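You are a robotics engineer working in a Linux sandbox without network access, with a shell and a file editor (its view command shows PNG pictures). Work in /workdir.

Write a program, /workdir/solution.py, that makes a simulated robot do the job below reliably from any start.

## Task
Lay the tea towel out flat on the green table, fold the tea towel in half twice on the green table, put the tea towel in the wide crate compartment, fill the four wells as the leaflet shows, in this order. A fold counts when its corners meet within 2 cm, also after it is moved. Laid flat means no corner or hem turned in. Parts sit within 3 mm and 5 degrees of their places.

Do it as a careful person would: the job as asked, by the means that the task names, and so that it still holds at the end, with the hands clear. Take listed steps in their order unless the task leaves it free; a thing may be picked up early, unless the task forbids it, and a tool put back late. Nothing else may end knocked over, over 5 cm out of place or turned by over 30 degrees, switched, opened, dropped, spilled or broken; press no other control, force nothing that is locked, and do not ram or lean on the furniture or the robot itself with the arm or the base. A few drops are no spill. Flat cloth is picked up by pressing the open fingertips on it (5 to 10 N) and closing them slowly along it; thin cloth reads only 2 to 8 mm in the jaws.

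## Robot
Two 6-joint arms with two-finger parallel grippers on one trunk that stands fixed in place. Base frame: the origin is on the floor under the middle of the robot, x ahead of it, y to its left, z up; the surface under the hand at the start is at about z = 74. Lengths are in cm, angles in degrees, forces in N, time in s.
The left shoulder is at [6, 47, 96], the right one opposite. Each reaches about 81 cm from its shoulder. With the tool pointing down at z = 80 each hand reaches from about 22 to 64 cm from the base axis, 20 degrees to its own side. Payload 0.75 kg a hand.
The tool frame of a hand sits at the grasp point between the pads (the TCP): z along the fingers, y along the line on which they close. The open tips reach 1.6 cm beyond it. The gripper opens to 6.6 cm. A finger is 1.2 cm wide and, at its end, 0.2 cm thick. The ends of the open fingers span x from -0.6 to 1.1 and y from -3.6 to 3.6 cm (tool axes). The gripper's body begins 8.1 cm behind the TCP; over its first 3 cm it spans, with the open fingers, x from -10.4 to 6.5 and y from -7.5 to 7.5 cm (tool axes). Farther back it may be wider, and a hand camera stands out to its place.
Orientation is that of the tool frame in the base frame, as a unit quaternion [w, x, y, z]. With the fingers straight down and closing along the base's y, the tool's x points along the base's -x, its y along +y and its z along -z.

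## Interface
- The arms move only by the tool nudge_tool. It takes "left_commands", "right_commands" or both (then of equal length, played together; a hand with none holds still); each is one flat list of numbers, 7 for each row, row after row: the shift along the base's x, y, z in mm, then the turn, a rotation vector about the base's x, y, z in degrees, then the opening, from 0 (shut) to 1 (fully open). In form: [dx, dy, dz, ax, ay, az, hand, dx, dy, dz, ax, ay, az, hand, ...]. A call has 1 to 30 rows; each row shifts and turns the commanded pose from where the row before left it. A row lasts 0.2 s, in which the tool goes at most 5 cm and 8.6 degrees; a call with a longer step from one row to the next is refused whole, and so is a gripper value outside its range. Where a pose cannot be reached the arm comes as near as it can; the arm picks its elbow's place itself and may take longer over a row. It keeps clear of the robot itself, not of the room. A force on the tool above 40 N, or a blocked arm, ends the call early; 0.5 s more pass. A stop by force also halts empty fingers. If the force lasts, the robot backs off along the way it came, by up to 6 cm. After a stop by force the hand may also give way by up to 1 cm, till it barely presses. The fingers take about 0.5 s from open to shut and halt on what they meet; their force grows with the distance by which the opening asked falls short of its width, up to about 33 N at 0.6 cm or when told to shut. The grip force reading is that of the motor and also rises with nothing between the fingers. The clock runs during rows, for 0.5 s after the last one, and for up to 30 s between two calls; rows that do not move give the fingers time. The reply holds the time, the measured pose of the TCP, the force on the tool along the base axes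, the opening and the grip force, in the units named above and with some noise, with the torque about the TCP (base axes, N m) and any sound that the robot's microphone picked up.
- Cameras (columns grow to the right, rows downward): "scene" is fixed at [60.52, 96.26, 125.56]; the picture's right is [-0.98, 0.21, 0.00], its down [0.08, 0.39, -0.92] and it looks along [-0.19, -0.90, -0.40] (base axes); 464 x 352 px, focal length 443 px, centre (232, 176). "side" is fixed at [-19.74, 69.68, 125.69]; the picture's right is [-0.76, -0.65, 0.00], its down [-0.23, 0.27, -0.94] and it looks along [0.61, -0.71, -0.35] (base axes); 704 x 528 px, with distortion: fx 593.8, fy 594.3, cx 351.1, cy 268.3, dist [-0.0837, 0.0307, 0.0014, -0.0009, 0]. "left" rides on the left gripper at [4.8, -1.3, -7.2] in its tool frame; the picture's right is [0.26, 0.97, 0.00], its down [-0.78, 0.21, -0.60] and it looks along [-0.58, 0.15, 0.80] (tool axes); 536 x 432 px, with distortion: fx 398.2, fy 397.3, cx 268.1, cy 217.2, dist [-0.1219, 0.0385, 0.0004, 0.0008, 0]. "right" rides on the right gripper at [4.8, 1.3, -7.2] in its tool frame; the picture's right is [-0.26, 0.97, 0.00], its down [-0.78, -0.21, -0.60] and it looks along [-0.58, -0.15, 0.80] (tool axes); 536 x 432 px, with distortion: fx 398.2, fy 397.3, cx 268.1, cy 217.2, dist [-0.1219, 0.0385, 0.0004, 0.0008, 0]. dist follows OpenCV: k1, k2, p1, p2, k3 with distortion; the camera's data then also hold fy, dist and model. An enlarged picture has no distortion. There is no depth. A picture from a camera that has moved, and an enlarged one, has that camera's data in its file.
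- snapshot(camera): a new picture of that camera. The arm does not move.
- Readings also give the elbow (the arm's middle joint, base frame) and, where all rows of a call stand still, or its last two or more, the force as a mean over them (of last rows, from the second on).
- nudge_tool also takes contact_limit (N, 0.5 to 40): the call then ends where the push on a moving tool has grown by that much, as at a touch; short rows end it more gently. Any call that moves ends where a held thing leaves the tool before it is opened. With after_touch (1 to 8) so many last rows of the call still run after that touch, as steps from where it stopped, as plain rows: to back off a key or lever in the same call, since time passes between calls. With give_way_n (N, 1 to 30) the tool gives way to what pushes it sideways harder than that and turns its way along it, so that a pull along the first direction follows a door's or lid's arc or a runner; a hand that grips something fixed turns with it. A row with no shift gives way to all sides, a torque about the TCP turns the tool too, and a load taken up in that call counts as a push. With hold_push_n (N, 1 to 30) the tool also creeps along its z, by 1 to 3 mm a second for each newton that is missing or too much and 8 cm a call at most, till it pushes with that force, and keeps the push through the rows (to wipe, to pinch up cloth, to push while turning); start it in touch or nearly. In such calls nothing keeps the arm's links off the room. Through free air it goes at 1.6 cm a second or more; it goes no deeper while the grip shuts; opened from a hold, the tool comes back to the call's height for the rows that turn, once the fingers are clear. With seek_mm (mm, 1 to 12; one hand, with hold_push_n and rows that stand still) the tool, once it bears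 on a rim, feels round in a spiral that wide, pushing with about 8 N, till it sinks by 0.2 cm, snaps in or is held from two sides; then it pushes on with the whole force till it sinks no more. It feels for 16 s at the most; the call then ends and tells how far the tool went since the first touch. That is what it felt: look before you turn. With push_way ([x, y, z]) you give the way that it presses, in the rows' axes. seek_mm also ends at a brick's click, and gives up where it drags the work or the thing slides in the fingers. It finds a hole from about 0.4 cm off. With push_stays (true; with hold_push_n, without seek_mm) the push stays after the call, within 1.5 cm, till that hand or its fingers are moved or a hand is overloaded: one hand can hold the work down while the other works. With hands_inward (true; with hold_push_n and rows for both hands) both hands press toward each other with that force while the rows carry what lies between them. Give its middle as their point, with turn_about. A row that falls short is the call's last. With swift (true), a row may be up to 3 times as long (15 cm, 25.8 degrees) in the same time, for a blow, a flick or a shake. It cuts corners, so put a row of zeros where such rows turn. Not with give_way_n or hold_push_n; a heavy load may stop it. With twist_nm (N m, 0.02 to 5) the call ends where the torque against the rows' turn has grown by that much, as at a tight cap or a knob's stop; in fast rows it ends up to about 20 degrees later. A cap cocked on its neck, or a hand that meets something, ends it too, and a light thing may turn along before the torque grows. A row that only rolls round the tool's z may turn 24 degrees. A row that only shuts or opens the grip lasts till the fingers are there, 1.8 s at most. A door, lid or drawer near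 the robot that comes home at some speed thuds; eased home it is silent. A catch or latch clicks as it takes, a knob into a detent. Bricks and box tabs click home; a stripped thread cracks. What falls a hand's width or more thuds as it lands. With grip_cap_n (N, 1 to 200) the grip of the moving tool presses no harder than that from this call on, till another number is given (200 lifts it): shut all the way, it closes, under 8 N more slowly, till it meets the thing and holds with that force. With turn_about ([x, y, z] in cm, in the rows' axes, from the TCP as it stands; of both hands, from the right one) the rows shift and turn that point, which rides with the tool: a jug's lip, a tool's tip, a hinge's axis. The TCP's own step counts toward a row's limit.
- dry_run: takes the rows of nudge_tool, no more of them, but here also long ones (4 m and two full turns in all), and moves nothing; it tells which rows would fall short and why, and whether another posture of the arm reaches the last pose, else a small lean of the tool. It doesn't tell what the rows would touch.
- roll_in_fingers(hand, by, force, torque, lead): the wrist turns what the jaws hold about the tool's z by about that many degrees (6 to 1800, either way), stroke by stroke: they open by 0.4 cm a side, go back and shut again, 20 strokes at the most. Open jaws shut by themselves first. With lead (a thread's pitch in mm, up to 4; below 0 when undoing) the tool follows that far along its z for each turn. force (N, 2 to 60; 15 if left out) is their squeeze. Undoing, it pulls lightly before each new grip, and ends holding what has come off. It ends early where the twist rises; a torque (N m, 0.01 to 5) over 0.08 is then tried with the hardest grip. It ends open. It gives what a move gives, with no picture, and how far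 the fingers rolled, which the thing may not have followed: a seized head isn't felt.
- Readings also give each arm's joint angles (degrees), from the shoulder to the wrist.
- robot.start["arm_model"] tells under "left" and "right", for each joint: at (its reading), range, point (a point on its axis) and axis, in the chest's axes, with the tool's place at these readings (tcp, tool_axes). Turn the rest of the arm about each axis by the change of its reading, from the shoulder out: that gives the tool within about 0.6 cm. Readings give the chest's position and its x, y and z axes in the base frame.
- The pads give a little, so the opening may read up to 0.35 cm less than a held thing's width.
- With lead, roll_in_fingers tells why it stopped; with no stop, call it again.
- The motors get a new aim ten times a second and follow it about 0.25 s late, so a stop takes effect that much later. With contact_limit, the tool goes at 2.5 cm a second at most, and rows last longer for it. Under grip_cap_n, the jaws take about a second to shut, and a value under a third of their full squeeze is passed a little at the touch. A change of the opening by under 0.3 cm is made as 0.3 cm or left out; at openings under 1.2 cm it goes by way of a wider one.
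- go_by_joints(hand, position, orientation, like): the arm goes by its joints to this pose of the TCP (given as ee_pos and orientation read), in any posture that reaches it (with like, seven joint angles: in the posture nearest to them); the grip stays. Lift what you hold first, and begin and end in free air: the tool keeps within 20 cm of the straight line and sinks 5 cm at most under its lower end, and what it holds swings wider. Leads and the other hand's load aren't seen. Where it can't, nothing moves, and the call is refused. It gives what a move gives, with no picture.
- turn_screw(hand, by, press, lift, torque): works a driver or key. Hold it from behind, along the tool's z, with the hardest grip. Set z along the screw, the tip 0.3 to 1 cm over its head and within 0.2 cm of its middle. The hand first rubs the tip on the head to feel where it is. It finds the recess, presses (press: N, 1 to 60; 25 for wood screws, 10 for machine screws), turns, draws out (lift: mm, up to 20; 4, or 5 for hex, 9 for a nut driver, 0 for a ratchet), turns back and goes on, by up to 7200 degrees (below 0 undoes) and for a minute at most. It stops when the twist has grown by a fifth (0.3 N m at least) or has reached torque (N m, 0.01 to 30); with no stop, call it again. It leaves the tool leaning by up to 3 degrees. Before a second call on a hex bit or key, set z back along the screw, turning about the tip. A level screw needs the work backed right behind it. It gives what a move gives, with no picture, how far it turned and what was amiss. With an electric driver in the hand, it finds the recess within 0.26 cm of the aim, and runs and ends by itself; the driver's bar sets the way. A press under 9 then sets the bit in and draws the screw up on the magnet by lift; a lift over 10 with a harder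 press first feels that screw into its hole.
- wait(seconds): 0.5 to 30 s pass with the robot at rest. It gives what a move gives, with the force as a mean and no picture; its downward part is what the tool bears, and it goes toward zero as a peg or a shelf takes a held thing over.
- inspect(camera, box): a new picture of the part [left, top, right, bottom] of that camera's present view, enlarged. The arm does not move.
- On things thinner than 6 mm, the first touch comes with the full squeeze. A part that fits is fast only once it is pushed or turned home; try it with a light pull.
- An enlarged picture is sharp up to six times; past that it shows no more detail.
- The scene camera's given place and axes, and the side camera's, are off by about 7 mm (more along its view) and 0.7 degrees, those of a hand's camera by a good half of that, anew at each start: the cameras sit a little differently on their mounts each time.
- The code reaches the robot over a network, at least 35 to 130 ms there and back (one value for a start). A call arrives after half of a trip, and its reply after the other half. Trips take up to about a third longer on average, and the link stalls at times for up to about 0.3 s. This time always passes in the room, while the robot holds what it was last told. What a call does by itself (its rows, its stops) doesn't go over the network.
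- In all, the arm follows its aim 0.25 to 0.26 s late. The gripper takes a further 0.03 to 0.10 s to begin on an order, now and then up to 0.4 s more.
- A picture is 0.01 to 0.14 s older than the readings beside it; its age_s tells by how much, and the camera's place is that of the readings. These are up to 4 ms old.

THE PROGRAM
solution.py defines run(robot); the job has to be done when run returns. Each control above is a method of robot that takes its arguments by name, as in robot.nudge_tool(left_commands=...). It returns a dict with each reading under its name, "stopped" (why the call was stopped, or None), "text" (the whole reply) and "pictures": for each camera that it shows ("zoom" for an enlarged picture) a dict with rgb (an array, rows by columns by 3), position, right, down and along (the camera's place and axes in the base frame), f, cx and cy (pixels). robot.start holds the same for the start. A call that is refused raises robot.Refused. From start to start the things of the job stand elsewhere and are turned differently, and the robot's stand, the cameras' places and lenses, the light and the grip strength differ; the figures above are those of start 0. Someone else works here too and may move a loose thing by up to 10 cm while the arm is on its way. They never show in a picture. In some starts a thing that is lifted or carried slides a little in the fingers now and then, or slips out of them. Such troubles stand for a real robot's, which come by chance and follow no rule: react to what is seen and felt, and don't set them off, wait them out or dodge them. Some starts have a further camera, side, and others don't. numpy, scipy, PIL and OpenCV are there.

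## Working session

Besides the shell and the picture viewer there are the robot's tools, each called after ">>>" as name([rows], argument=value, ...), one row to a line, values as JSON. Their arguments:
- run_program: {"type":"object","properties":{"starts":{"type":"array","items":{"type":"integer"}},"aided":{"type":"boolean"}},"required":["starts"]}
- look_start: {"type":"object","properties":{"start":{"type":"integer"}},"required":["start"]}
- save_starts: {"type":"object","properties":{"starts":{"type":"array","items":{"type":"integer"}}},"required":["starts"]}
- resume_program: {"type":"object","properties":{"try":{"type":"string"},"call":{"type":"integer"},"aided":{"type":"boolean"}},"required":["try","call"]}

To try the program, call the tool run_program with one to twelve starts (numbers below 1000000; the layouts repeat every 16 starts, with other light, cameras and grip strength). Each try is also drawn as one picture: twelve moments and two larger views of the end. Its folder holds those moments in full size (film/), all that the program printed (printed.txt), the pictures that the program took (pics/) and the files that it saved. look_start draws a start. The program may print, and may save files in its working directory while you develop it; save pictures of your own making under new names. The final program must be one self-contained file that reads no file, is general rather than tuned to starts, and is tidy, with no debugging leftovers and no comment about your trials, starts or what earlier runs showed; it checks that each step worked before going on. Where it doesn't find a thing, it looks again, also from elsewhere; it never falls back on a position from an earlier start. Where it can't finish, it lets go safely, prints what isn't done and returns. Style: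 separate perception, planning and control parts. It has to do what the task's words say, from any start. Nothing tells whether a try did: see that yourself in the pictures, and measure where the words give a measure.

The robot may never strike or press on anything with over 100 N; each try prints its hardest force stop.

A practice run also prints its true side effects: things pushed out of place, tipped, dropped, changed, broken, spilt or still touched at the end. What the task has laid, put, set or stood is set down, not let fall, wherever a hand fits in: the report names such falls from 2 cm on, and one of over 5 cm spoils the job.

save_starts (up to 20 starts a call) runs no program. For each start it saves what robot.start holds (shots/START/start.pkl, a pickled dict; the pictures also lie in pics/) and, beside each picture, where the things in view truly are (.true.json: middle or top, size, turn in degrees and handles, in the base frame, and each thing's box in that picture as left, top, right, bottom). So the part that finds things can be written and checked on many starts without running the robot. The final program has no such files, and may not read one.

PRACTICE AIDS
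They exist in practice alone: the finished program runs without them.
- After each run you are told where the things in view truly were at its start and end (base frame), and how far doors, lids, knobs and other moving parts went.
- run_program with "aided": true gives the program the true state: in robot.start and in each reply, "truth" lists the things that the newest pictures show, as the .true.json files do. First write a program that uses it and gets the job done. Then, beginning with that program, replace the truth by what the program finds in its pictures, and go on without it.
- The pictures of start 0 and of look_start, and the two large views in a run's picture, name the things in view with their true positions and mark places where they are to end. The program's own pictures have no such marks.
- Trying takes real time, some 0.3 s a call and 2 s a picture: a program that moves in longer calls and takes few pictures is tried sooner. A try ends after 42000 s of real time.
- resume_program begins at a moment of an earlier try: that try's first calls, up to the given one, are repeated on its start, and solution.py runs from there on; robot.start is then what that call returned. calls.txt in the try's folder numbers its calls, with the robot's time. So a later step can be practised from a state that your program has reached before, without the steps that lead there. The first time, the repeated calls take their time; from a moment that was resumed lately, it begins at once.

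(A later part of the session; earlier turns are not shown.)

```bash
cd /workdir; cat src/g_rig.py
```

```text
# ======================================================================================
# Control
# ======================================================================================

GRIP_FORCE = 15
CLOTH_Z = TABLE_Z + 0.2
# The most that the jaws read on a ridge of a single layer.
RIDGE_THICKNESS = 0.3


class Rig:
    """Moves the hands to true poses, making up for joint errors, sag and friction."""

    ROW_TIME = 0.2

    def __init__(self, robot):
        self.robot = robot
        self.reading = robot.start
        self.arms = {h: Arm(h, robot.start) for h in HANDS}
        self.blocks = [STAND]
        self.width = {h: JAW_SPAN for h in HANDS}
        self.push = {h: 0.0 for h in HANDS}
        self.goal, self.aim, self.drag, self.pivot = {}, {}, {}, {}
        for hand in HANDS:
            self.drag[hand] = np.zeros(6)
            self.resync(hand)

    # ---- readings

    def read_joints(self, hand):
        return np.array(self.reading[hand + "_joint angles"], float)[Arm.JOINTS]

    def joints(self, hand):
        q = self.read_joints(hand)
        return q + self.arms[hand].offset(q)

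    def pose(self, hand):
        return self.arms[hand].forward(self.joints(hand))

    def opening(self, hand):
        return self.reading[hand + "_opening"]

    def force(self, hand):
        return np.array(self.reading[hand + "_force"], float)

    def look(self, hand):
        picture = self.robot.snapshot(camera=hand)["pictures"][hand]
        return View(picture, self.arms[hand], self.read_joints(hand), self.opening(hand))

    # ---- moving

    def aim_for(self, hand, q):
        """The pose to ask for so that the joints come to rest at the true angles q."""
        arm = self.arms[hand]
        return arm.forward(q - arm.offset(q) - arm.rest_error(q, self.drag[hand], self.push[hand]))

    def resync(self, hand):
        """Take the motors' aim anew from where the hand rests."""
        self.goal[hand] = self.pivot[hand] = self.joints(hand)
        self.aim[hand] = self.aim_for(hand, self.goal[hand])

    def target(self, hand):
        """The true pose that the hand was last sent to."""
        return self.arms[hand].forward(self.goal[hand])

    def next_row(self, hand, q, width, push):
        """The row that takes the hand on to the joint angles q."""
        self.push[hand] = push
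        moved = q - self.pivot[hand]
        self.drag[hand] = np.where(abs(moved) > 0.2, np.sign(moved), self.drag[hand])
        self.pivot[hand] = np.where(moved * self.drag[hand] > 0, q, self.pivot[hand])
        before, after = self.aim[hand], self.aim_for(hand, q)
        after = blend(before, after, 1 / max(1.0, pose_gap(before, after, 4.9, 8.4)))
        self.goal[hand], self.aim[hand], self.width[hand] = q, after, width
        return [*(after.p - before.p) * 10, *turn_vector(after.R @ before.R.T), min(1.0, width / JAW_SPAN)]

    def play(self, tracks, widths=None, pushes=None, **options):
        """Run rows of joint angles, jaw widths and downward pushes per hand; False if cut short."""
        count = max(len(track) for track in tracks.values())
        for first in range(0, count, 30):
            commands = {}
            for hand, track in tracks.items():
                columns = track, (widths or {}).get(hand, [self.width[hand]]), (pushes or {}).get(hand, [0.0])
                rows = [self.next_row(hand, *(column[min(i, len(column) - 1)] for column in columns))
                        for i in range(first, min(first + 30, count))]
                commands[hand + "_commands"] = [float(x) for row in rows for x in row]
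            self.reading = self.robot.nudge_tool(**commands, **options)
            if self.reading["stopped"] or "out of reach" in self.reading["text"]:
                for hand in tracks:
                    self.resync(hand)
                return False
        return True

    def track(self, hand, poses, counts, by_joints=False):
        """Joint angles row by row, from the hand's goal through the poses."""
        arm, track = self.arms[hand], []
        q, pose = self.goal[hand], self.target(hand)
        for goal, count in zip(poses, counts):
            end = arm.inverse(goal, -6)
            for share in np.arange(1, count + 1) / count:
                if by_joints and end is not None:
                    track.append(q + (end - q) * share)
                else:
                    track.append(arm.inverse(blend(pose, goal, share), -6))
            if any(step is None for step in track) or (by_joints and abs(end - q).max() > 200):
                raise Failure(f"the {hand} hand cannot reach {np.round(goal.p)}")
            q, pose = end, goal
        return track

    def follow(self, fine, speed, widths=None, ease=True, calm=False, **options):
        """Run finely stepped joint tracks at speed cm/s; calm ones do not set hanging cloth swinging."""
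        step, rows = min(speed * self.ROW_TIME, 3.6), 1e-6
        for hand, joints in fine.items():
            poses = [self.arms[hand].forward(q) for q in joints]
            gaps = [pose_gap(a, b, step, min(6.5, 2 + 2 * step)) for a, b in zip(poses, poses[1:])]
            rows = np.maximum(rows, np.maximum(gaps, abs(np.diff(joints, axis=0)).max(1) / 11))
        clock = np.r_[0, np.cumsum(rows)]
        times = np.linspace(0, clock[-1], math.ceil(clock[-1]) + 1)
        times = np.r_[times[1:-1], times[-1] - times[1] * np.array([0.35, 0.08] * (ease and not calm) + [0])]
        times = np.pad(times, 3 * calm, constant_values=(0, times[-1]))
        window = np.ones(4) / 4 if calm else np.ones(1)
        tracks = {h: list(np.array([np.convolve(np.interp(times, clock, q), window, "valid") for q in joints.T]).T)
                  for h, joints in fine.items()}
        return self.play(tracks, {h: [w] for h, w in (widths or {}).items()}, **options)

    def move(self, paths, speed=15.0, by_joints=False, **options):
        """Move the hands together through their poses (one or a list per hand)."""
        paths = {h: [p] if isinstance(p, Pose) else list(p) for h, p in paths.items()}
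        counts = np.max([[1 + int(pose_gap(a, b, 1.5, 4)) for a, b in zip([self.target(h)] + poses, poses)]
                         for h, poses in paths.items()], axis=0)
        fine = {h: np.array([self.goal[h]] + self.track(h, poses, counts, by_joints)) for h, poses in paths.items()}
        return self.follow(fine, speed, **options)

    def travel(self, goals, widths=None, speed=20.0, ease=True):
        """Take hands to poses by a free way; a hand that is in the way goes home."""
        ends = {h: self.arms[h].inverse(pose, -2) for h, pose in goals.items()}
        if any(q is None for q in ends.values()):
            raise Failure("a hand cannot reach its goal")
        stages = plan_travel(self.arms, self.goal, ends, self.blocks)
        for stage in stages:
            last = stage is stages[-1]
            if not self.follow(stage, speed, widths, ease and last) and not last:
                raise Failure("a hand was stopped on its way")

    def settle(self, hands, tolerance=0.15, tries=3):
        """Correct what the hands, in free air, are still off their goals."""
        for _ in range(tries):
            goals = {h: self.goal[h] for h in hands if norm(self.pose(h).p - self.target(h).p) > tolerance}
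            if not goals:
                return
            for hand in goals:
                self.resync(hand)
            self.play({h: [q, q] for h, q in goals.items()})

    def jaws(self, widths, rows=2, goals=None, **options):
        """Open or shut the jaws evenly over so many rows, while the hands go on to goals."""
        goals = {h: (goals or {}).get(h, raised(self.target(h), 0.02)) for h in widths}
        tracks = {h: self.track(h, [goals[h]], [rows + 1]) for h in widths}
        ramps = {h: np.linspace(self.width[h], w, rows + 1)[1:] for h, w in widths.items()}
        return self.play(tracks, ramps, **options)

    def tips(self):
        return {h: tip_of(self.target(h)) for h in HANDS}

    # ---- cloth

    def press(self, poses, push, starts=None):
        """Set the fingertips down with a push; returns how far above their poses they stop."""
        self.move(starts or {h: raised(pose, 1.2) for h, pose in poses.items()}, 8)
        self.settle(poses, 0.2, 2)
        self.play({h: self.track(h, [pose, pose], [3, 3]) for h, pose in poses.items()}, None,
                  {h: [0, 0, 0, push / 2, push] for h in poses})
        return {h: float(np.clip(self.pose(h).p[2] - pose.p[2], -0.5, 0.8)) for h, pose in poses.items()}

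    def wipe(self, paths, push, widths=None, **options):
        """Take the pressed fingertips through poses, one a row."""
        self.play({h: self.track(h, poses, [1] * len(poses)) for h, poses in paths.items()}, widths,
                  {h: [push] for h in paths}, **options)

    def gather(self, pinches, push, rows=6):
        """Press the fingertips down, shut them along the table and lift them a little."""
        level = self.press({h: k.pose(k.width, CLOTH_Z) for h, k in pinches.items()}, push)
        widths = {h: [k.width, *np.linspace(k.width, 0, rows + 1), 0, 0] for h, k in pinches.items()}
        self.wipe({h: [k.pose(max(0.4, w), CLOTH_Z + level[h]) for w in widths[h][:-1]] for h, k in pinches.items()},
                  push, {h: steps[1:] for h, steps in widths.items()}, grip_cap_n=200)
        self.move({h: k.pose(0.4, CLOTH_Z + 2.5) for h, k in pinches.items()}, 7, ease=False)

    def pinch(self, pinches, aim):
        """Pinch up the cloth where aim(view, pinch) says; a pinch that reads empty or too thick is made anew."""
        self.travel({h: k.pose(k.width, CLOTH_Z + 4) for h, k in pinches.items()}, {h: k.width for h, k in pinches.items()})
        push = 10.0
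        for thickest in (RIDGE_THICKNESS, JAW_SPAN):
            for hand, pinch in pinches.items():
                pinch.spot = pinch.spot + pinch.out * aim(self.look(hand), pinch)
            self.gather(pinches, push)
            pinches = {h: k for h, k in pinches.items() if not self.holds([h]) or self.opening(h) > thickest}
            if not pinches:
                return
            push = 8.0 if self.holds(pinches) else 15.0
            self.unpinch(pinches, dict.fromkeys(pinches, 0.0))
        raise Failure("a pinch missed the towel")

    def unpinch(self, pinches, draws, push=7.0, rows=6):
        """Set pinched ridges down, open them out along the table, and draw the cloth taut."""
        z, shares = CLOTH_Z, np.linspace(0, 1, rows + 1)[1:]
        level = self.press({h: k.pose(0.4, z) for h, k in pinches.items()}, push,
                           {h: k.pose(0.4, z + 1.6, k.out * k.sweep) for h, k in pinches.items()})
        widths = {h: 0.4 + (k.width - 0.4) * shares for h, k in pinches.items()}
        self.wipe({h: [k.pose(w, z + level[h]) for w in [0.4, *widths[h]]]
                   + [k.pose(k.width, z + level[h], draws[h] * t) for t in (0, 0.25, 0.5, 0.75, 1, 1)]
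                   for h, k in pinches.items()}, push, widths)
        self.move({h: k.pose(k.width, z + 4, draws[h]) for h, k in pinches.items()}, 8)

    def holds(self, hands, thickness=0.08):
        return all(self.opening(h) >= thickness for h in hands)

    def carry(self, pinches, stations, speed=None, **options):
        """Take pinched cloth through stations (a point and a turn per hand); one a row if no speed is given."""
        paths = {h: [k.carried(*station[h]) for station in stations] for h, k in pinches.items()}
        for hand, pinch in pinches.items():
            pinch.turn = stations[-1][hand][1]
        for _ in range(3):
            if speed:
                done = self.move(paths, speed, by_joints=True, **options)
            else:
                done = self.play({h: self.track(h, poses, [1] * len(poses), True) for h, poses in paths.items()})
            if "force" in (self.reading["stopped"] or "") or not self.holds(pinches):
                raise Failure("the towel was lost or caught on its way")
            if done:
                return
            passed = np.argmin(sum(norm([pose.p for pose in poses] - self.target(h).p) for h, poses in paths.items()))
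            paths = {h: poses[min(passed + 1, len(poses) - 1):] for h, poses in paths.items()}

    def let_go(self, pinches, width=3.5, rise=7.0):
        """Open the outer fingers only, and rise."""
        outs = {h: at_height(along(heading(k.out) + k.turn), 0.0) for h, k in pinches.items()}
        tips = {h: self.tips()[h] + outs[h] * (width / 2 - 0.2) for h in pinches}
        self.jaws({h: width for h in pinches}, 4, {h: k.carried(tips[h]) for h, k in pinches.items()})
        self.move({h: k.carried(tips[h] + UP * rise) for h, k in pinches.items()}, 10, ease=False)

    def skid(self, hand, poses, width, push, hover=2.5):
        """Slide cloth over the table under the open fingertips."""
        self.travel(dict(HOME, **{hand: raised(poses[0], hover)}), {hand: width}, ease=False)
        level = self.press({hand: poses[0]}, push)[hand]
        self.wipe({hand: [raised(pose, level) for pose in poses[1:] + poses[-1:]]}, push)
        self.resync(hand)
        self.move({hand: raised(self.target(hand), hover + 0.5)}, 8, ease=False)

    def set_down_cloth(self):
        """Lower whatever cloth the hands hold, and open them."""
        tips = {h: tip for h, tip in self.tips().items() if self.width[h] < 0.1}
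        if tips:
            clear = min(block.distance(at_height(tip, TABLE_Z + 3)) for block in self.blocks for tip in tips.values()) > 8
            drop = max(0, min(tip[2] for tip in tips.values()) - TABLE_Z - (5 if clear else 12))
            self.move({h: reaching(self.arms[h], tip - UP * drop, self.target(h).R, -2) for h, tip in tips.items()},
                      12, by_joints=True)
            self.jaws({h: JAW_SPAN for h in tips})

    # ---- items

    def back_off(self, hand, way):
        """Draw the hand back along its fingers, if they are down among the things."""
        if tip_of(self.target(hand))[2] < CRUISE_Z - 3:
            self.move({hand: drawn_back(self.target(hand), way)}, 12, ease=False)

    def grip(self, hand, width):
        """Shut the jaws gently; True if they hold something about that wide."""
        self.jaws({hand: 0.0}, 2, grip_cap_n=GRIP_FORCE)
        self.play({hand: [self.goal[hand]] * 2})
        return abs(self.opening(hand) + 0.15 - width) < 0.5
```

```bash
cd /workdir; sed -n 1,400p src/h_job.py
```

```text
# ======================================================================================
# The job
# ======================================================================================

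class Scene:
    """What is known of the things on the table, and the looks that keep it up to date."""

    def __init__(self, rig):
        self.rig = rig
        self.crate = self.leaflet = self.layout = self.towel = self.towel_centre = None
        self.places, self.confirmed, self.empty_wells = {}, set(), list(ITEMS)

    def things(self, but=None):
        things = [(CRATE, self.crate), (LEAFLET, self.leaflet), *self.places.items()]
        return [(solid, pose) for solid, pose in things if pose is not None and solid is not but]

    def blocks(self, but=None):
        return [STAND, *itertools.starmap(block_of, self.things(but))]

    def note(self, item, pose):
        self.places[item] = pose
        self.confirmed.discard(item)
        self.rig.blocks = self.blocks()

    def note_crate(self, pose):
        self.crate = pose
        self.rig.blocks = self.blocks()

    def place_of(self, item):
        if self.places[item] is None:
            self.find_item(item)
        return self.places[item]

    def look(self, spots, distance):
        """A picture from each hand that is given a spot to look at."""
        self.rig.travel(plan_looks(self.rig.arms, spots, distance, self.rig.blocks), {h: JAW_SPAN for h in spots})
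        return [self.rig.look(h) for h in spots]

    def look_at(self, spot, distance):
        return self.look({"left" if spot[1] > 0 else "right": spot}, distance)

    def look_around(self):
        return [view for x, y in ((32, 34), (58, 32), (58, 10), (32, 10))
                for view in self.look({"left": (x, y), "right": (x, y - 40)}, 44)]

    def survey(self):
        """Look over the table, calibrate the arms on the pictures, and find everything."""
        rig, views = self.rig, []
        for poses in survey_poses():
            rig.travel(poses, {h: JAW_SPAN for h in HANDS})
            views += [rig.look(h) for h in HANDS]
        if calibrate_by_features(rig.arms, Matches(views)) < 0.5:
            raise Failure("the hand cameras' pictures do not fit together")
        for hand in HANDS:
            rig.resync(hand)
        top = TopView(views, (15, -90), (92, 62), 0.3)
        self.crate = find_crate(views, top)
        self.leaflet = find_leaflet(views, top, self.crate)
        self.layout = Layout(find_near_edge(top), find_left_edge(top), self.crate)
        for item in ITEMS:
            self.note(item, self.spot_item(item, views))
        self.towel_centre = self.outline(views[:12]).centre

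    def spot_item(self, item, views):
        return item.find(views, self.things(), (53, -11), (36, 74))

    def find_item(self, item, near=None):
        """Look for an item around a place, and failing that everywhere."""
        before, pose = self.places[item], None
        self.note(item, None)
        if near is not None:
            views = self.look_at(near, 34) + self.look_at(near + [0, 5, 0], 42)
            pose = item.find(views, self.things(), near, 18)
        pose = pose or self.spot_item(item, self.look_around())
        if pose is None:
            raise Failure(f"the {item.name} is not in sight")
        self.note(item, pose)
        if before and norm(pose.p - before.p) < 0.8:
            self.confirmed.add(item)

    def look_into_well(self, item, distance):
        well = at_height(in_crate(self.crate, item.well), TABLE_Z + CRATE_SIZE[2])
        self.rig.travel({"right": viewing_pose("right", well, distance, tool_axes(90))}, {"right": JAW_SPAN})
        return self.rig.look("right")

    def see_well(self, item):
        """Find the empty wells exactly, from just above this item's; failing that, look for the crate first."""
        for distance in (20, 26, 23):
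            crate, share = align_wells(self.look_into_well(item, distance), self.crate, self.empty_wells)
            if share > 0.6:
                self.note_crate(crate)
                return
            views = [view for shift in ((0, 0), (-4, -8), (4, 8)) for view in self.look({"right": self.crate.p[:2] + shift}, 44)]
            self.note_crate(find_crate(views, TopView(views, self.crate.p[:2] - 28, self.crate.p[:2] + 28, 0.3)))
        raise Failure(f"the well for the {item.name} is not in sight")

    def outline(self, views):
        low, high = np.array([self.layout.near_edge + 0.8, -50]), np.array([78, self.layout.left_edge - 1.5])
        return Towel(views, low, high, self.blocks())

    def see_towel(self, views):
        """The towel's outline from these views, and from more where they miss some of it."""
        try:
            towel = self.outline(views)
        except Failure:
            views = self.look_around()
            towel = self.outline(views)
        for distance in (36, 44, 30):
            if towel.unseen() is not None:
                views = views + self.look_at(towel.unseen(), distance)
                towel = self.outline(views)
        self.towel, self.towel_centre = towel, towel.centre
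        return towel

    def see_heap(self):
        return self.see_towel(self.look({h: self.towel_centre + [0, 4 * SIDE[h]] for h in HANDS}, 42))

    def see_spread(self, *xs):
        """The towel where it has been laid, from above both its ends."""
        rounds = [{h: (x + self.layout.shift, self.layout.towel_y + 19 * SIDE[h]) for h in HANDS} for x in xs]
        return self.see_towel([view for spots in rounds for view in self.look(spots, 34)])

    def see_packet(self, spot):
        """The length of the twice folded towel, which lies near a spot."""
        packet = self.see_towel(self.look({"left": spot}, 36))
        if not packet.measures(TOWEL_LENGTH / 2, TOWEL_WIDTH / 2, 3.0):
            raise Failure("the towel does not lie evenly folded")
        return float(np.clip(packet.quad.lengths.mean(), 22.2, 23.6))

    def see_overhang(self, length):
        """The table's left edge and the folded towel of that length, where it has been slid there."""
        x, edge = self.layout.lane_x, self.layout.left_edge
        spots = {"left": (x, edge - 3), "right": (x, edge - 37)} if length > TOWEL_WIDTH else {"left": (x, edge - 8)}
        views = self.look(spots, 32)
        self.layout.left_edge = find_left_edge(TopView(views[:1], (x - 16, edge - 6), (x + 16, edge + 6), 0.1))
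        self.see_towel(views)

    def see_packed(self):
        """Whether the towel lies folded within the walls of the crate's wide compartment."""
        views = [view for x in (-4, 5) for view in self.look({"left": in_crate(self.crate, COMPARTMENT + [x, 0])}, 36)]
        inside, on_walls = towel_in_crate(views, refit_crate(views, self.crate, 1.0))
        return 250 < inside < 440 and on_walls < 4


class TowelWork:
    """Flattens the towel, folds it twice and lays it in the crate."""

    # How far beyond the laid towel's middle and how high the hands are, row by row, while they cast it flat.
    CAST = [(16.6, 27.5), (12.2, 25.5), (8.6, 22.3), (5.6, 18.6), (2.6, 14.9), (-0.4, 12.2)]
    # How far ahead and how high they are while they brush its hanging halves onto the table.
    BRUSH = [(0, 15.4), (3, 14.3), (10, 12.8), (15, 10), (22.5, 2.8), (24, 1.2)]
    # How true the outline and the first fold have to be, try by try.
    FLAT_TOLERANCES = [0.85] * 6 + [1.1] * 3 + [1.4] * 3
    FOLD_TOLERANCES = [1.4, 1.5, 1.7, 2.0]
    OVERHANG = 3.3
    # How far inside the lower end, along the strip and across it, the upper end is laid; and its gap to the crate's near wall.
    LANDING = 0.7, 0.6
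    WALL_GAP = 3.0

    def __init__(self, rig, scene):
        self.rig, self.scene, self.arms = rig, scene, rig.arms
        self.stripe = None

    # ---- laying it flat

    def flatten(self):
        """Hang the towel by a hem and lay it out, till it is seen to lie flat."""
        towel, last_side = self.scene.see_heap(), None
        for tolerance in self.FLAT_TOLERANCES:
            if towel.measures(TOWEL_LENGTH, TOWEL_WIDTH, tolerance):
                return
            try:
                hem, pull = self.choose_hem(towel, last_side)
                pinches = plan_hem_pinches(self.arms, hem, self.rig.blocks)
                if pinches is None:
                    self.pull_nearer(towel, pull)
                    towel = self.scene.see_heap()
                else:
                    last_side = hem.side
                    self.lay_out(self.take_long_hem(hem, pinches), hem.side)
                    towel = self.scene.see_spread(56, 33)
            except Failure:
                self.rig.set_down_cloth()
                towel = self.scene.see_heap()
        raise Failure("the towel does not lie flat")

    def choose_hem(self, towel, last_side):
        """The hem to hang the towel by, and the pull that would bring it within easy reach."""
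        near_edge = self.scene.layout.near_edge
        if self.stripe and towel.measures(TOWEL_LENGTH, TOWEL_WIDTH / 2, 2.6):
            hem = towel.upper_hem(self.stripe)
            return hem, plan_pull(self.arms, towel, hem, near_edge)
        return plan_hem(self.arms, towel, last_side, near_edge)

    def pull_nearer(self, towel, pull):
        hand, poses = plan_towel_slide(self.arms, towel, pull)
        self.rig.skid(hand, poses, 4.5, 4, 7)
        self.scene.towel_centre = towel.centre + (poses[-1].p - poses[0].p)[:2]

    @staticmethod
    def aim_by_hem(view, pinch):
        """How far out a pinch has to shift to have its margin of cloth."""
        margin = distance_to_table(view, pinch.crest, pinch.out)
        if margin == 0:
            raise Failure("the towel is not where it was")
        return 0.0 if margin is None else np.clip(margin - pinch.margin, -1.5, 1.5)

    def take_long_hem(self, hem, pinches):
        """Get both hands onto the corners of a long hem, starting from this hem."""
        self.rig.pinch(pinches, self.aim_by_hem)
        if not hem.long:
            left, right = (pinches[h].insets for h in HANDS)
            self.trail(Sheet(pinches, min(hem.length + 1, TOWEL_WIDTH) - 0.5 - left[1] - right[1], 180, left[0] - right[0]))
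            pinches["right"] = self.take_trailing_corner()
        length = min(hem.length + 1, TOWEL_LENGTH + 0.3) if hem.long else TOWEL_LENGTH
        return Sheet(pinches, length - sum(k.insets[0] for k in pinches.values()), 90)

    def trail(self, sheet):
        """Hang the towel by a short hem and trail the other onto the table; the left hand keeps its corner."""
        rig, (x, y), (left, right) = self.rig, self.scene.layout.hanging, (sheet.pinches[h] for h in HANDS)
        top = TOWEL_LENGTH - right.insets[0] + 3
        rig.carry(sheet.pinches, sheet.hoisted(rig.tips(), x, y, top), 18, calm=True)
        rig.carry(sheet.pinches, [sheet.at(x, y + 7, top - 5.5), sheet.at(x, 6, top - 6.5 + y)], 14, calm=True)
        rig.jaws({"right": JAW_SPAN})
        rig.move({"left": [left.carried(np.array([x - 12, max(10, y + 22), 96])), left.carried(np.array([x - 12, y + 28, 93]))],
                  "right": [right.carried(np.array([x + 11, -6, 106])), self.trailing_view(34)]}, 20, by_joints=True)

    def trailing_view(self, distance):
        return viewing_pose("right", at_height(self.scene.layout.hanging + [-8, 3], TABLE_Z), distance, tool_axes(45))

    def take_trailing_corner(self):
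        corner = other_way(self.scene.outline([self.rig.look("right")]).outermost(-135))
        pinch = cheapest(ridge_pinches(self.arms["right"], corner, 0.0, 0, 90, self.rig.blocks), "pinch the towel's corner")
        self.rig.pinch({"right": pinch}, self.aim_by_hem)
        return pinch

    def lay_out(self, sheet, side):
        """Hang the towel by a long hem, cast its free hem onto the table on that side and lay the rest from there."""
        rig, layout = self.rig, self.scene.layout
        more = 5.5 - np.mean([k.insets[1] for k in sheet.pinches.values()])

        def at(beyond, height):
            return sheet.at(43.3 + layout.shift + side * beyond, layout.towel_y, height)

        rig.carry(sheet.pinches, sheet.hoisted(rig.tips(), 43.3 + layout.shift + side * 10.2, layout.towel_y, 29.7 + more)
                  + [at(21.2, 28.5 + more)], 16, calm=True)
        rig.carry(sheet.pinches, [at(beyond, height + more) for beyond, height in self.CAST])
        rig.carry(sheet.pinches, [at(-9.8 - more, 4.0)], 12)
        draws = {h: np.array([-1.9 * side, 0.5 * SIDE[h]]) for h in HANDS}
        rig.unpinch({h: k.undone_at(at(-9.5 - more, 0)[h][0][:2], draws[h]) for h, k in sheet.pinches.items()}, draws)

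    # ---- folding

    def fold(self):
        """Fold the flat towel twice; where a fold turns out uneven, lay it flat and begin anew."""
        for tries, tolerance in enumerate(self.FOLD_TOLERANCES):
            if tries:
                self.flatten()
            try:
                self.fold_lengthwise(tolerance)
                self.fold_across()
                return
            except Failure:
                self.rig.set_down_cloth()
        raise Failure("the towel's folds are not even")

    def aim_by_stripe(self, view, pinch):
        """How far out a pinch has to shift to have its crest on the towel's middle line."""
        distance = distance_to_stripe([view], pinch.crest, pinch.out)
        if distance is None:
            raise Failure("the towel is not where it was")
        return wrap(distance - self.stripe - 0.1, STRIPE_PITCH)

    def fold_lengthwise(self, tolerance):
        """Lift the towel by its middle line, so that its halves hang together, and lay it down."""
        rig, flat, x, y = self.rig, self.scene.towel.quad, 26 + self.scene.layout.shift, self.scene.layout.towel_y
        self.stripe = self.scene.towel.middle_stripe()
        pinches = {h: plan_crease_pinch(self.arms[h], flat, rig.blocks) for h in HANDS}
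        rig.pinch(pinches, self.aim_by_stripe)
        sheet = Sheet(pinches, norm(pinches["left"].spot - pinches["right"].spot), 90)
        rig.carry(pinches, sheet.hoisted(rig.tips(), *flat.centre, 17.5) + [sheet.at(x, y, 17.5)], 12, calm=True)
        rig.carry(pinches, [sheet.at(x + ahead, y, height) for ahead, height in self.BRUSH], 13)
        rig.let_go(pinches)
        strip = self.scene.see_spread(42)
        if not strip.measures(TOWEL_LENGTH, TOWEL_WIDTH / 2, 2.6) or strip.fold_mismatch(self.stripe) > tolerance:
            raise Failure("the first fold is not even")

    def slide_over_edge(self, length):
        """Slide the folded towel of that length till its left end overhangs the table; returns its corners."""
        layout = self.scene.layout
        for _ in range(5):
            quad = self.scene.towel.quad
            if abs((quad.ends["right"] + quad.leftward * length)[1] - layout.left_edge - self.OVERHANG) < 1.0:
                return quad
            start, goal = quad.ends["right"] + quad.leftward * (length - 6), np.array([layout.lane_x, layout.left_edge + self.OVERHANG - 6])
            self.rig.skid("left", plan_skid(self.arms["left"], start, goal, (heading(quad.leftward) - 180, -90), TABLE_Z + 0.4), 5, 6)
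            self.scene.see_overhang(length)
        raise Failure("the towel cannot be slid over the table's edge")

    def take_overhang(self, length):
        """Take all layers of the overhanging end by their faces; returns the hold."""
        rig = self.rig
        for _ in range(3):
            quad = self.slide_over_edge(length)
            reach = (self.scene.layout.left_edge + 0.5 - quad.ends["right"][1]) / quad.leftward[1]
            hold = EndHold(self.arms["left"], quad.ends["right"], quad.leftward, reach)
            rig.travel({"left": hold.at(7, 13, -78)}, {"left": 6.2}, ease=False)
            rig.move({"left": hold.along((7, -0.3, -78), (1, -0.3, -78))}, 12)
            rig.settle(["left"], 0.2, 2)
            rig.move({"left": hold.at(0, -0.3, -78)}, 6)
            rig.jaws({"left": 0.0}, 6, {"left": hold.at(0, 0.3, -78)}, grip_cap_n=200)
            rig.play({"left": [rig.goal["left"]] * 2})
            if rig.holds(["left"]):
                return hold
            rig.jaws({"left": 6.2})
            rig.move({"left": hold.along((7, 0, -78), (7, 13, -78))}, 12, ease=False)
            self.scene.see_overhang(length)
        raise Failure("the jaws missed the towel's end")

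    def bring_end(self, poses, speed, **options):
        if not (self.rig.move({"left": poses}, speed, by_joints=True, **options) and self.rig.holds(["left"])):
            raise Failure("the towel was lost or caught on its way")

    def fold_across(self):
        """Lay the strip's left end onto its right end."""
        rig, scene = self.rig, self.scene
        length = float(np.clip(scene.towel.quad.lengths.mean(), 44.8, 46.0))
        taken = self.take_overhang(length)
        depth, draw = length - taken.depth, np.clip(8 - taken.end[1], 0, 15)
        self.bring_end(taken.along((draw * 0.3, 4, -70), (draw, 12, -55)), 10)
        lying = scene.outline(scene.look({"right": (scene.layout.lane_x, max(10, scene.layout.left_edge - 37))}, 32))
        corner = lying.outermost(-135).p
        way = unit(rig.tips()["left"][:2] - (corner + lying.outermost(-45).p) / 2)
        end = corner - across(way) * (scene.towel.quad.widths[1] / 2 - self.LANDING[1])
        rig.travel({"right": HOME["right"]}, ease=False)
        hold = EndHold(self.arms["left"], end, way, depth + self.LANDING[0])
        self.bring_end(hold.along((28, 13.5, -25), (20, 16, -5), (11, 12.8, 15), (4, 7.5, 27)), 11)
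        self.bring_end(hold.along((0.3, 3.5, 35), (-0.2, 1.0, 35)), 7)
        rig.jaws({"left": 1.6}, 3, {"left": hold.at(0.2, 1.4, 35)})
        rig.move({"left": hold.along((-depth - 1, 1.6, 25), (-depth - 3, 6, 10))}, 7, ease=False)
        scene.see_packet(end + way * TOWEL_LENGTH / 4)

    # ---- into the crate

    def turn_round(self):
        """Turn the folded towel on the table till its open end is on the left; returns its length."""
        packet, spot = self.scene.towel.quad, self.scene.layout.turntable
        turn = 270 - heading(packet.leftward)
        yaws = heading(spot - self.arms["left"].shoulder[:2]) + np.array([-turn, turn]) / 2
        self.rig.skid("left", plan_skid(self.arms["left"], packet.centre, spot, yaws, TABLE_Z + 0.6), 6, 5)
        return self.scene.see_packet(spot)

    def move_crate(self, xy):
        """Slide the crate to a place, holding it by the web between its two middle wells."""
        rig, scene = self.rig, self.scene
        for _ in range(4):
            scene.see_well(ITEMS[1])
            if norm(scene.crate.p[:2] - xy) < 1.5 and abs(heading(scene.crate.R[:, 0])) < 5:
                return
            grip, goal = web_grip(scene.crate), CRATE.resting(xy, 0)
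            rig.travel(dict(HOME, right=raised(grip, 4)), {"right": WEB_WIDTH + 1.1}, ease=False)
            rig.move({"right": raised(grip, 2)}, 8)
            rig.settle(["right"], 0.1, 3)
            if rig.move({"right": grip}, 4) and rig.grip("right", WEB_WIDTH):
                rig.move({"right": web_grip(goal)}, 8, calm=True)
                scene.note_crate(moved_by(rig.pose("right"), relative(scene.crate, grip)))
                scene.note_crate(CRATE.resting(scene.crate.p, heading(scene.crate.R[:, 0])))
            rig.jaws({"right": WEB_WIDTH + 1.0}, 3)
            rig.move({"right": raised(rig.target("right"), 5)}, 6, ease=False)
        raise Failure("the crate cannot be moved")

    def lay_in_crate(self, length):
        """Hang the folded towel by its open end, lower its closed end to the crate's far wall and lay it from there."""
        rig, crate = self.rig, self.scene.crate
        rig.travel({"right": HOME["right"]}, ease=False)
        taken = self.take_overhang(length)
        hang, depth = taken.depth, length - taken.depth
        near_end = in_crate(crate, COMPARTMENT - [COMPARTMENT_SIZE[0] / 2 - self.WALL_GAP, 0])
        hold = EndHold(self.arms["left"], near_end, crate.R[:2, 0], depth)
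        self.bring_end(taken.along((-1, 5, -65), (-6, 13, -40), (-13, hang - 0.3, -15), (-16, hang + 6, 0)), 10)
        self.bring_end(hold.along((hang - 4.5, hang + 6.5, 45), (hang - 4.5, hang + 1.9, 45)), 10, calm=True)
        self.bring_end(hold.along((hang - 0.7, hang + 1.6, 45)), 4, calm=True)
        self.bring_end(hold.along((11, 13.5, 40), (4, 7.5, 33), (0.3, 3.5, 30), (-0.2, 1.3, 30)), 7)
        rig.jaws({"left": 2.0}, 3, {"left": hold.at(0.2, 1.7, 30)})
        rig.move({"left": hold.along((0.2 - depth, 1.8, 20), (-0.6 - depth, 5, 8), (-0.6 - depth, 11, 5))}, 6, ease=False)

    def pack(self):
        """Bring the folded towel and the crate to the left hand, lay the one in the other, and put the crate back."""
        place = self.scene.crate.p[:2] - [0.5, 0]
        length = self.turn_round()
        self.slide_over_edge(length)
        try:
            self.move_crate(self.scene.layout.dock)
            self.lay_in_crate(length)
            packed = self.scene.see_packed()
        finally:
            self.rig.set_down_cloth()
            self.move_crate(place)
```

```bash
cd /workdir; sed -n 400,600p src/h_job.py; cat src/d_towel.py
```

```text
            self.move_crate(place)
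        if not packed:
            raise Failure("the towel does not lie folded inside the compartment")


class ItemWork:
    """Moves the four items: out of the towel's way, and later into their wells."""

    # Where an item is set, try by try, beside the place at which its well is seen.
    SEARCH = [(0, 0), (0, 0), (0.3, 0), (-0.3, 0), (0, 0.35), (0, -0.35)]

    def __init__(self, rig, scene):
        self.rig, self.scene = rig, scene

    def plan(self, hand, item, goals, for_well=False):
        return plan_move(self.rig.arms[hand], item, self.scene.place_of(item), goals, self.scene.blocks(item), for_well)

    # ---- one move

    def pick(self, hand, item, grip):
        """Take an item after a last look at it; returns the pose that it had."""
        rig, pose = self.rig, self.scene.place_of(item)
        tool = moved_by(pose, grip.tool)
        hover = 2.5 + ((tip_of(tool) - pose.p - item.points @ pose.R.T) @ tool.R[:, 2]).max()
        rig.travel(dict(HOME, **{hand: drawn_back(tool, min(hover, 7.0))}), {hand: jaw_width(grip)})
        views = [rig.look(hand)]
        seen = item.fit(views, pose, 1.0)
        if item.agreement(views, seen) > 0.55 and item.coloured(views, seen)[0] > 100:
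            pose = Pose(seen.p, pose.R if item.round and standing(pose) else seen.R)
        elif item not in self.scene.confirmed:
            raise Failure(f"the {item.name} is not where it was")
        tool = moved_by(pose, grip.tool)
        rig.move({hand: drawn_back(tool, hover - 1.8)}, 8)
        rig.settle([hand], 0.12, 2)
        if not (rig.move({hand: tool}, 8) and rig.grip(hand, grip.width)):
            raise Failure(f"the jaws missed the {item.name}")
        return pose

    def bring(self, hand, grip, poses, speed, **options):
        """Move a held item through tool poses."""
        if not (self.rig.move({hand: poses}, speed, **options) and self.rig.holds([hand], grip.width - 0.7)):
            raise Failure("an item was lost or caught on its way")

    def carry(self, hand, item, grip, start, goal):
        path = plan_carry(self.rig.arms[hand], item, grip, start, goal, self.scene.blocks(item))
        if path is None:
            raise Failure(f"there is no free way for the {item.name}")
        self.bring(hand, grip, path[0], 8, ease=False)
        self.bring(hand, grip, path[1:], 16, by_joints=True)

    def tool_for(self, hand, item, grip, goal):
        """The hand's pose that puts the held item at a goal, after a look at how it sits in the fingers."""
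        view, tool = self.rig.look(hand), self.rig.pose(hand)
        axes = tool.R @ grip.tool.R.T
        return moved_by(goal, relative(tool, item.fit_held(view, Pose(tool.p - axes @ grip.tool.p, axes), tool)))

    def stand(self, hand, item, grip, goal):
        self.bring(hand, grip, raised(moved_by(goal, grip.tool), 0.05), 7)

    def insert(self, hand, item, grip, goal):
        """Lower the held item into its well; where it lands on the rim, lift it and aim anew."""
        rig = self.rig

        def sinks(height):
            self.bring(hand, grip, raised(tool, height), 4)
            return rig.pose(hand).p[2] - tool.p[2] - height

        for shift in self.SEARCH:
            tool = self.tool_for(hand, item, grip, Pose(goal.p + at_height(shift, 0.0), goal.R))
            self.bring(hand, grip, raised(tool, WELL_DEPTH + 0.7), 6)
            rig.settle([hand], 0.07, 3)
            if sinks(WELL_DEPTH - 1.0) < 0.4 and sinks(0.0) < 0.8:
                return
            self.bring(hand, grip, raised(tool, WELL_DEPTH + 2), 6)
        raise Failure("an item does not go into its well")

    def put_back(self, hand, item, grip, start):
        rig, tool = self.rig, moved_by(start, grip.tool)
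        z = max(rig.target(hand).p[2], tool.p[2] + 6.5)
        way = [Pose(at_height(pose.p, z), pose.R) for pose in (rig.target(hand), tool)]
        with contextlib.suppress(Failure):
            self.bring(hand, grip, way + [tool], 10, by_joints=True)

    def transfer(self, hand, item, grip, goal, set_down, play):
        """Take an item to a goal and open the jaws by that play; False if it had to be looked for again."""
        rig, start, done = self.rig, None, False
        try:
            start = self.pick(hand, item, grip)
            self.carry(hand, item, grip, start, goal)
            set_down(hand, item, grip, goal)
            done = True
        except Failure:
            if start and rig.holds([hand], grip.width - 0.7):
                self.put_back(hand, item, grip, start)
        near = tip_of(rig.target(hand))
        if rig.width[hand] < 0.1:
            rig.jaws({hand: min(JAW_SPAN, grip.width + play)}, 3)
        rig.back_off(hand, item.hold + 3.0)
        if done:
            self.scene.note(item, goal)
        else:
            self.scene.find_item(item, near)
        return done

    def shift(self, item, spots, clearings):
        """Stand an item on the first spot that a hand can take it to; a lying one may go by way of a clearing."""
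        pose, arms = self.scene.place_of(item), self.rig.arms
        options = [(hand, standing_at(item, spot)) for spot in spots for hand in HANDS]
        if not standing(pose):
            options += [(hand, standing_at(item, spot)) for spot in clearings for hand in HANDS]
            options += [(hand, lying_at(item, spot, pose, arms[hand].shoulder)) for spot in clearings for hand in HANDS]
        for hand, goals in options:
            plan = self.plan(hand, item, goals)
            if plan:
                self.transfer(hand, item, *plan, self.stand, 2.0)
                return
        if standing(pose):
            raise Failure(f"there is no way to move the {item.name}")
        hand = "left" if pose.p[1] > 0 else "right"
        poses = plan_drag(arms[hand], pose, self.scene.layout.clearings[0], self.scene.blocks(item))
        self.rig.skid(hand, poses, 1.5, 4)
        self.scene.find_item(item, tip_of(poses[-1]))

    # ---- the steps

    def clear_table(self):
        """Put the items where the towel will not touch them."""
        layout, shoulder = self.scene.layout, self.rig.arms["left"].shoulder
        for _ in range(14):
            places = {item: self.scene.place_of(item) for item in ITEMS}
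            in_way = [item for item, pose in places.items() if layout.room_from_towel(pose.p) < 2.8]
            if not in_way:
                return
            item = min(in_way, key=lambda item: norm(places[item].p - shoulder - [50, 0, 0]))
            others = [pose.p for other, pose in places.items() if other is not item]
            places = layout.parking_places(shoulder, others)
            self.shift(item, places[:200:20], places[:60:20])
        raise Failure("the items cannot be put out of the towel's way")

    def fill_well(self, item):
        """Bring an item within the right hand's reach and seat it in its well."""
        scene = self.scene

        def plan():
            return standing(scene.place_of(item)) and self.plan("right", item, seated_in(item, scene.crate), True)

        for _ in range(12):
            if plan():
                scene.see_well(item)
            found = plan()
            if not found:
                self.shift(item, scene.layout.handovers, scene.layout.clearings)
            elif self.transfer("right", item, *found, self.insert, 1.0):
                if any(item.stands_at(scene.look_into_well(item, far), scene.place_of(item)) for far in (26, 33)):
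                    scene.empty_wells.remove(item)
                    return
                scene.find_item(item)
        raise Failure(f"the {item.name} does not go into its well")


def run(robot):
    rig = Rig(robot)
    scene = Scene(rig)
    towel, items = TowelWork(rig, scene), ItemWork(rig, scene)
    steps = [("find the things", scene.survey), ("make room for the towel", items.clear_table),
             ("lay the towel flat", towel.flatten), ("fold it twice", towel.fold), ("put it in the crate", towel.pack)]
    steps += [(f"put the {item.name} in its well", partial(items.fill_well, item)) for item in ITEMS]
    for done, (_, step) in enumerate(steps):
        try:
            step()
        except (Failure, robot.Refused) as trouble:
            print(f"Stopped: {trouble}. Not done: {', '.join(name for name, _ in steps[done:])}.")
            break
    with contextlib.suppress(Failure, robot.Refused):
        rig.set_down_cloth()
        rig.travel(HOME, ease=False)


# ======================================================================================
# Perception: the towel
# ======================================================================================

TOWEL_LENGTH, TOWEL_WIDTH = 45.2, 31.2
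# The stripes run lengthwise; the middle one lies a little to one side of the middle line.
STRIPE_PITCH, STRIPE_OFFSET = 4.9, 0.7
# A corner's place and the directions of its two hems; where they are told apart, a is the long one.
Corner = namedtuple("Corner", "p a b")
# A hem's corners by the hand that takes them, its length, whether it is a long one, the sign of x on the side
# where the cloth lies once the hem is turned across the robot, and how far other cloth shows beyond each corner.
Hem = namedtuple("Hem", "corners length long side overlaps", defaults=[dict.fromkeys(HANDS, 0.0)])


def square_corner(p, a, inside):
    return Corner(p, a, across(a) * np.sign(across(a) @ inside))


def other_way(corner):
    return Corner(corner.p, corner.b, corner.a)


def colour_along(views, colour, p, way, distances):
    """How much of a colour the views show at these distances from a point along a way."""
    grid = at_height(p + distances[:, None, None] * way + np.linspace(-0.6, 0.6, 7)[:, None] * across(way), TABLE_Z + 0.3)
    return sum(view.share(colour, view.project(grid)).mean(1) for view in views)


def distance_to_stripe(views, p, way):
    """How far along a way the nearest stripe lies from a point, or None if no stripes show there."""
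    distances = np.arange(-STRIPE_PITCH, STRIPE_PITCH, 0.05)
    wave = colour_along(views, "red", p, way, distances) @ np.exp(2j * np.pi * distances / STRIPE_PITCH)
    return np.angle(wave) * STRIPE_PITCH / (2 * np.pi) if abs(wave) > 3 else None


def distance_to_table(view, p, way):
    """How far along a way the cloth reaches from a point, or None if it does not end nearby."""
    distances = np.arange(0, 8, 0.05)
    bare = colour_along([view], "table", p, way, distances) > 0.5
    return distances[bare.argmax()] if bare.any() else None


class Quad:
    """Four corners: near right, far right, far left and near left."""

    def __init__(self, corners):
        self.corners = np.array(corners)
        self.centre = self.corners.mean(0)
        self.ends = {"right": self.corners[:2].mean(0), "left": self.corners[2:].mean(0)}
        self.leftward = unit(self.ends["left"] - self.ends["right"])
        self.away = -across(self.leftward)
        sides = norm(np.roll(self.corners, -1, 0) - self.corners)
        self.widths, self.lengths = sides[::2], sides[1::2]

    def misfit(self, length, width):
        return max(abs(self.lengths - length).max(), abs(self.widths - width).max())


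class Towel:
    """The outline of the cloth on the table, counter-clockwise in even steps."""

    STEP = 0.25

    def __init__(self, views, low, high, blocks):
        self.views = views
        top = TopView(views, low, high, 0.15)
        red = top.count("red") > 0
        cloth = (top.count("cloth") > 0) & ~top.bare & top.outside(blocks, 0.3)
        cloth = ndimage.binary_fill_holes(shrunk(grown(top.patch(cloth, red), 3), 3))
        self.area, self.centre = cloth.sum() * top.cell ** 2, top.xy[cloth].mean(0)
        if (red & cloth).sum() * top.cell ** 2 < 6:
            raise Failure("the towel is not in sight")
        cells = max(cv2.findContours(cloth.astype(np.uint8), cv2.RETR_EXTERNAL, cv2.CHAIN_APPROX_NONE)[0], key=len)
        ring = ndimage.gaussian_filter1d(top.xy[cells[:, 0, 1], cells[:, 0, 0]], 1.5, axis=0, mode="wrap")
        way = np.r_[0, np.cumsum(norm(np.diff(ring, axis=0)))]
        self.points = np.array([np.interp(np.arange(0, way[-1], self.STEP), way, part) for part in ring.T]).T
        self.outward = -across(unit(self.ahead(0.75) - self.ahead(-0.75)))
        self.seen = top.at(top.bare, self.points + self.outward * 0.7)
        self.cut = (np.minimum(self.points - low, high - self.points) < 1.2).any(1)
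        self.striped = np.array([top.at(red, self.points - self.outward * depth) for depth in (0.8, 1.3, 1.8, 2.3)])

    def ahead(self, way):
        return np.roll(self.points, -round(way / self.STEP), axis=0)

    def unseen(self):
        """The middle of the longest stretch of the outline that no view shows, or None."""
        labels, count = ndimage.label(~self.seen & ~self.cut)
        longest = max((self.points[labels == k + 1] for k in range(count)), key=len, default=[])
        return longest.mean(0) if len(longest) * self.STEP > 3 else None

    def edge(self, p, way, inward, reach):
        """The straight edge that runs from near p along that way: a point on it, and its direction."""
        for band in (3.0, 1.0):
            local = (self.points - p) @ np.array([way, inward]).T
            on = self.seen & (local[:, 0] > 1) & (local[:, 0] < reach) & (abs(local[:, 1]) < band)
            on &= self.outward @ inward < -0.8
            if on.sum() * self.STEP > 2.5:
                fit = cv2.fitLine(self.points[on].astype(np.float32), cv2.DIST_L1, 0, 0.01, 0.01).ravel().astype(float)
                way = fit[:2] * np.sign(fit[:2] @ way)
                p, inward = fit[2:] + way * ((p - fit[2:]) @ way), square_corner(p, way, inward).b
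        return p, way

    def corner_near(self, guess, reach=11.0):
        """Where the edges meet that run roughly like a guessed corner's."""
        (p, a), (q, b) = self.edge(guess.p, guess.a, guess.b, reach), self.edge(guess.p, guess.b, guess.a, reach)
        if abs(a @ b) > 0.7:
            return guess
        return Corner(p + a * ((q - p) @ across(b)) / (a @ across(b)), a, b)

    def outermost(self, angle):
        """The corner that sticks out farthest along a heading."""
        p = self.points[self.seen][np.argmax(self.points[self.seen] @ along(angle))]
        corner = self.corner_near(Corner(p, along(angle + 135), along(angle - 135)))
        return corner if norm(corner.p - p) < 1.5 else corner._replace(p=p)

    @cached_property
    def quad(self):
        box = cv2.boxPoints(cv2.minAreaRect(self.points.astype(np.float32))).astype(float)
        box = np.array(sorted(box, key=lambda p: heading(p - box.mean(0))))
        box = max((np.roll(box, k, 0) for k in range(4)), key=lambda b: unit(b[3] - b[0])[1])
        return Quad([self.corner_near(Corner(p, unit(box[(i + 1) % 4] - p), unit(box[i - 1] - p))).p
                     for i, p in enumerate(box)])

    def raggedness(self):
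        """How far the outline strays from its four sides, or falls short of their corners."""
        ring = self.quad.corners.astype(np.float32)
        strays = max(abs(cv2.pointPolygonTest(ring, tuple(p), True)) for p in self.points[self.seen])
        return max(strays, norm(self.points[:, None] - ring).min(0).max())

    def measures(self, length, width, tolerance):
        """Whether the cloth lies as a rectangle of that size."""
        return self.quad.misfit(length, width) < tolerance + 0.25 and self.raggedness() < tolerance

    def middle_stripe(self):
        """How far beyond the flat towel's middle line its middle stripe lies."""
        found = [distance_to_stripe(self.views, self.quad.centre + self.quad.leftward * y, self.quad.away) for y in (-18, -9, 0, 9, 18)]
        return math.copysign(STRIPE_OFFSET, sum(distance or 0.0 for distance in found))

    def fold_errors(self, hand, stripe):
        """At one end of the lengthwise fold: by how much the upper hem falls short of the lower, and overshoots it.

        The stripes tell where the upper layer's hem and the towel's middle line are.
        """
        inward, away = self.quad.leftward * -SIDE[hand], self.quad.away
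        p = self.quad.ends[hand] + inward * 2.2
        distance, local = distance_to_stripe(self.views, p, away), (self.points - p) @ np.array([away, inward]).T
        sides = local[self.seen & (local[:, 1] > -1.2) & (local[:, 1] < 2.5), 0]
        if distance is None or not (sides < 0).any() or not (sides > 0).any():
            raise Failure("the folded towel's end is not in sight")
        middle = TOWEL_WIDTH / 4 + wrap(distance - stripe - TOWEL_WIDTH / 4, STRIPE_PITCH)
        return middle - TOWEL_WIDTH / 2 - np.median(sides[sides < 0]), 2 * (np.percentile(sides[sides > 0], 75) - middle)

    def fold_mismatch(self, stripe):
        """How far the corners of the lengthwise fold are from meeting."""
        short, long = np.transpose([self.fold_errors(hand, stripe) for hand in HANDS])
        return math.hypot(max(abs(short).max(), long.max() - 0.3), max(0.0, self.quad.lengths[1] - TOWEL_LENGTH - 0.4))

    def upper_hem(self, stripe):
        """The hem on top of the lengthwise fold."""
        quad = self.quad
        overlaps = {h: float(np.clip(self.fold_errors(h, stripe)[0] - 0.2, 0, 3)) for h in HANDS}
        corners = {h: Corner(p + quad.away * overlaps[h], quad.leftward * -SIDE[h], quad.away) for h, p in zip(HANDS, quad.corners[[3, 0]])}
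        return Hem(corners, TOWEL_LENGTH, True, 1, overlaps)

    def corner_at(self, i, way):
        """The corner at a point of the outline, to be held by the hem that runs that way round."""
        a, b = (unit(self.ahead(side * 4.0)[i] - self.points[i]) for side in (way, -way))
        return Corner(self.points[i], *(along(heading(a + b) - 45 * side) for side in (way, -way)))

    def hems(self):
        """Stretches between two corners that look like a whole hem, each with its likeness.

        The stripes end on the short hems and run alongside the long ones.
        """
        before, after = unit(self.points - self.ahead(-2.5)), unit(self.ahead(2.5) - self.points)
        bend = np.degrees(np.arctan2((across(before) * after).sum(1), (before * after).sum(1))) * self.seen
        tips = np.flatnonzero((bend == ndimage.maximum_filter1d(bend, 17, mode="wrap")) & (bend > 35))
        bordered = self.striped.any(0)
        for i, j in itertools.permutations(tips, 2):
            stretch = np.arange(i - 16, j + 16 + len(bend) * (j < i)) % len(bend)
            length, middle, beyond = (len(stretch) - 32) * self.STEP, stretch[28:-28], np.r_[stretch[:12], stretch[-12:]]
            if not 20 < length < 50:
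                continue
            long = length > 37.5
            likeness = (min(bend[i], 90) + min(bend[j], 90) - max(0, abs(bend[middle]).max() - 30) / 2) / 45
            likeness -= abs(length - (TOWEL_LENGTH if long else TOWEL_WIDTH)) / 3
            if long:
                likeness += 8 * bordered[middle].mean() * (norm(self.points[i] - self.points[j]) / length) ** 2
            else:
                labels, count = ndimage.label(self.striped[0, middle])
                stripe_ends = sum(0.4 < (labels == k + 1).sum() * self.STEP < 2.4 for k in range(count))
                likeness += min(stripe_ends, 4) * 0.75 + 3 * bordered[beyond].mean()
            first, second = self.corner_at(i, 1), self.corner_at(j, -1)
            if long and first.p[1] > second.p[1]:
                yield likeness, Hem({"left": first, "right": second}, length, long, 1)
            elif long:
                yield likeness, Hem({"left": second, "right": first}, length, long, -1)
            elif unit(second.p - first.p)[1] > -0.35:
                yield likeness, Hem({"left": other_way(second), "right": other_way(first)}, length, long, 1)
```

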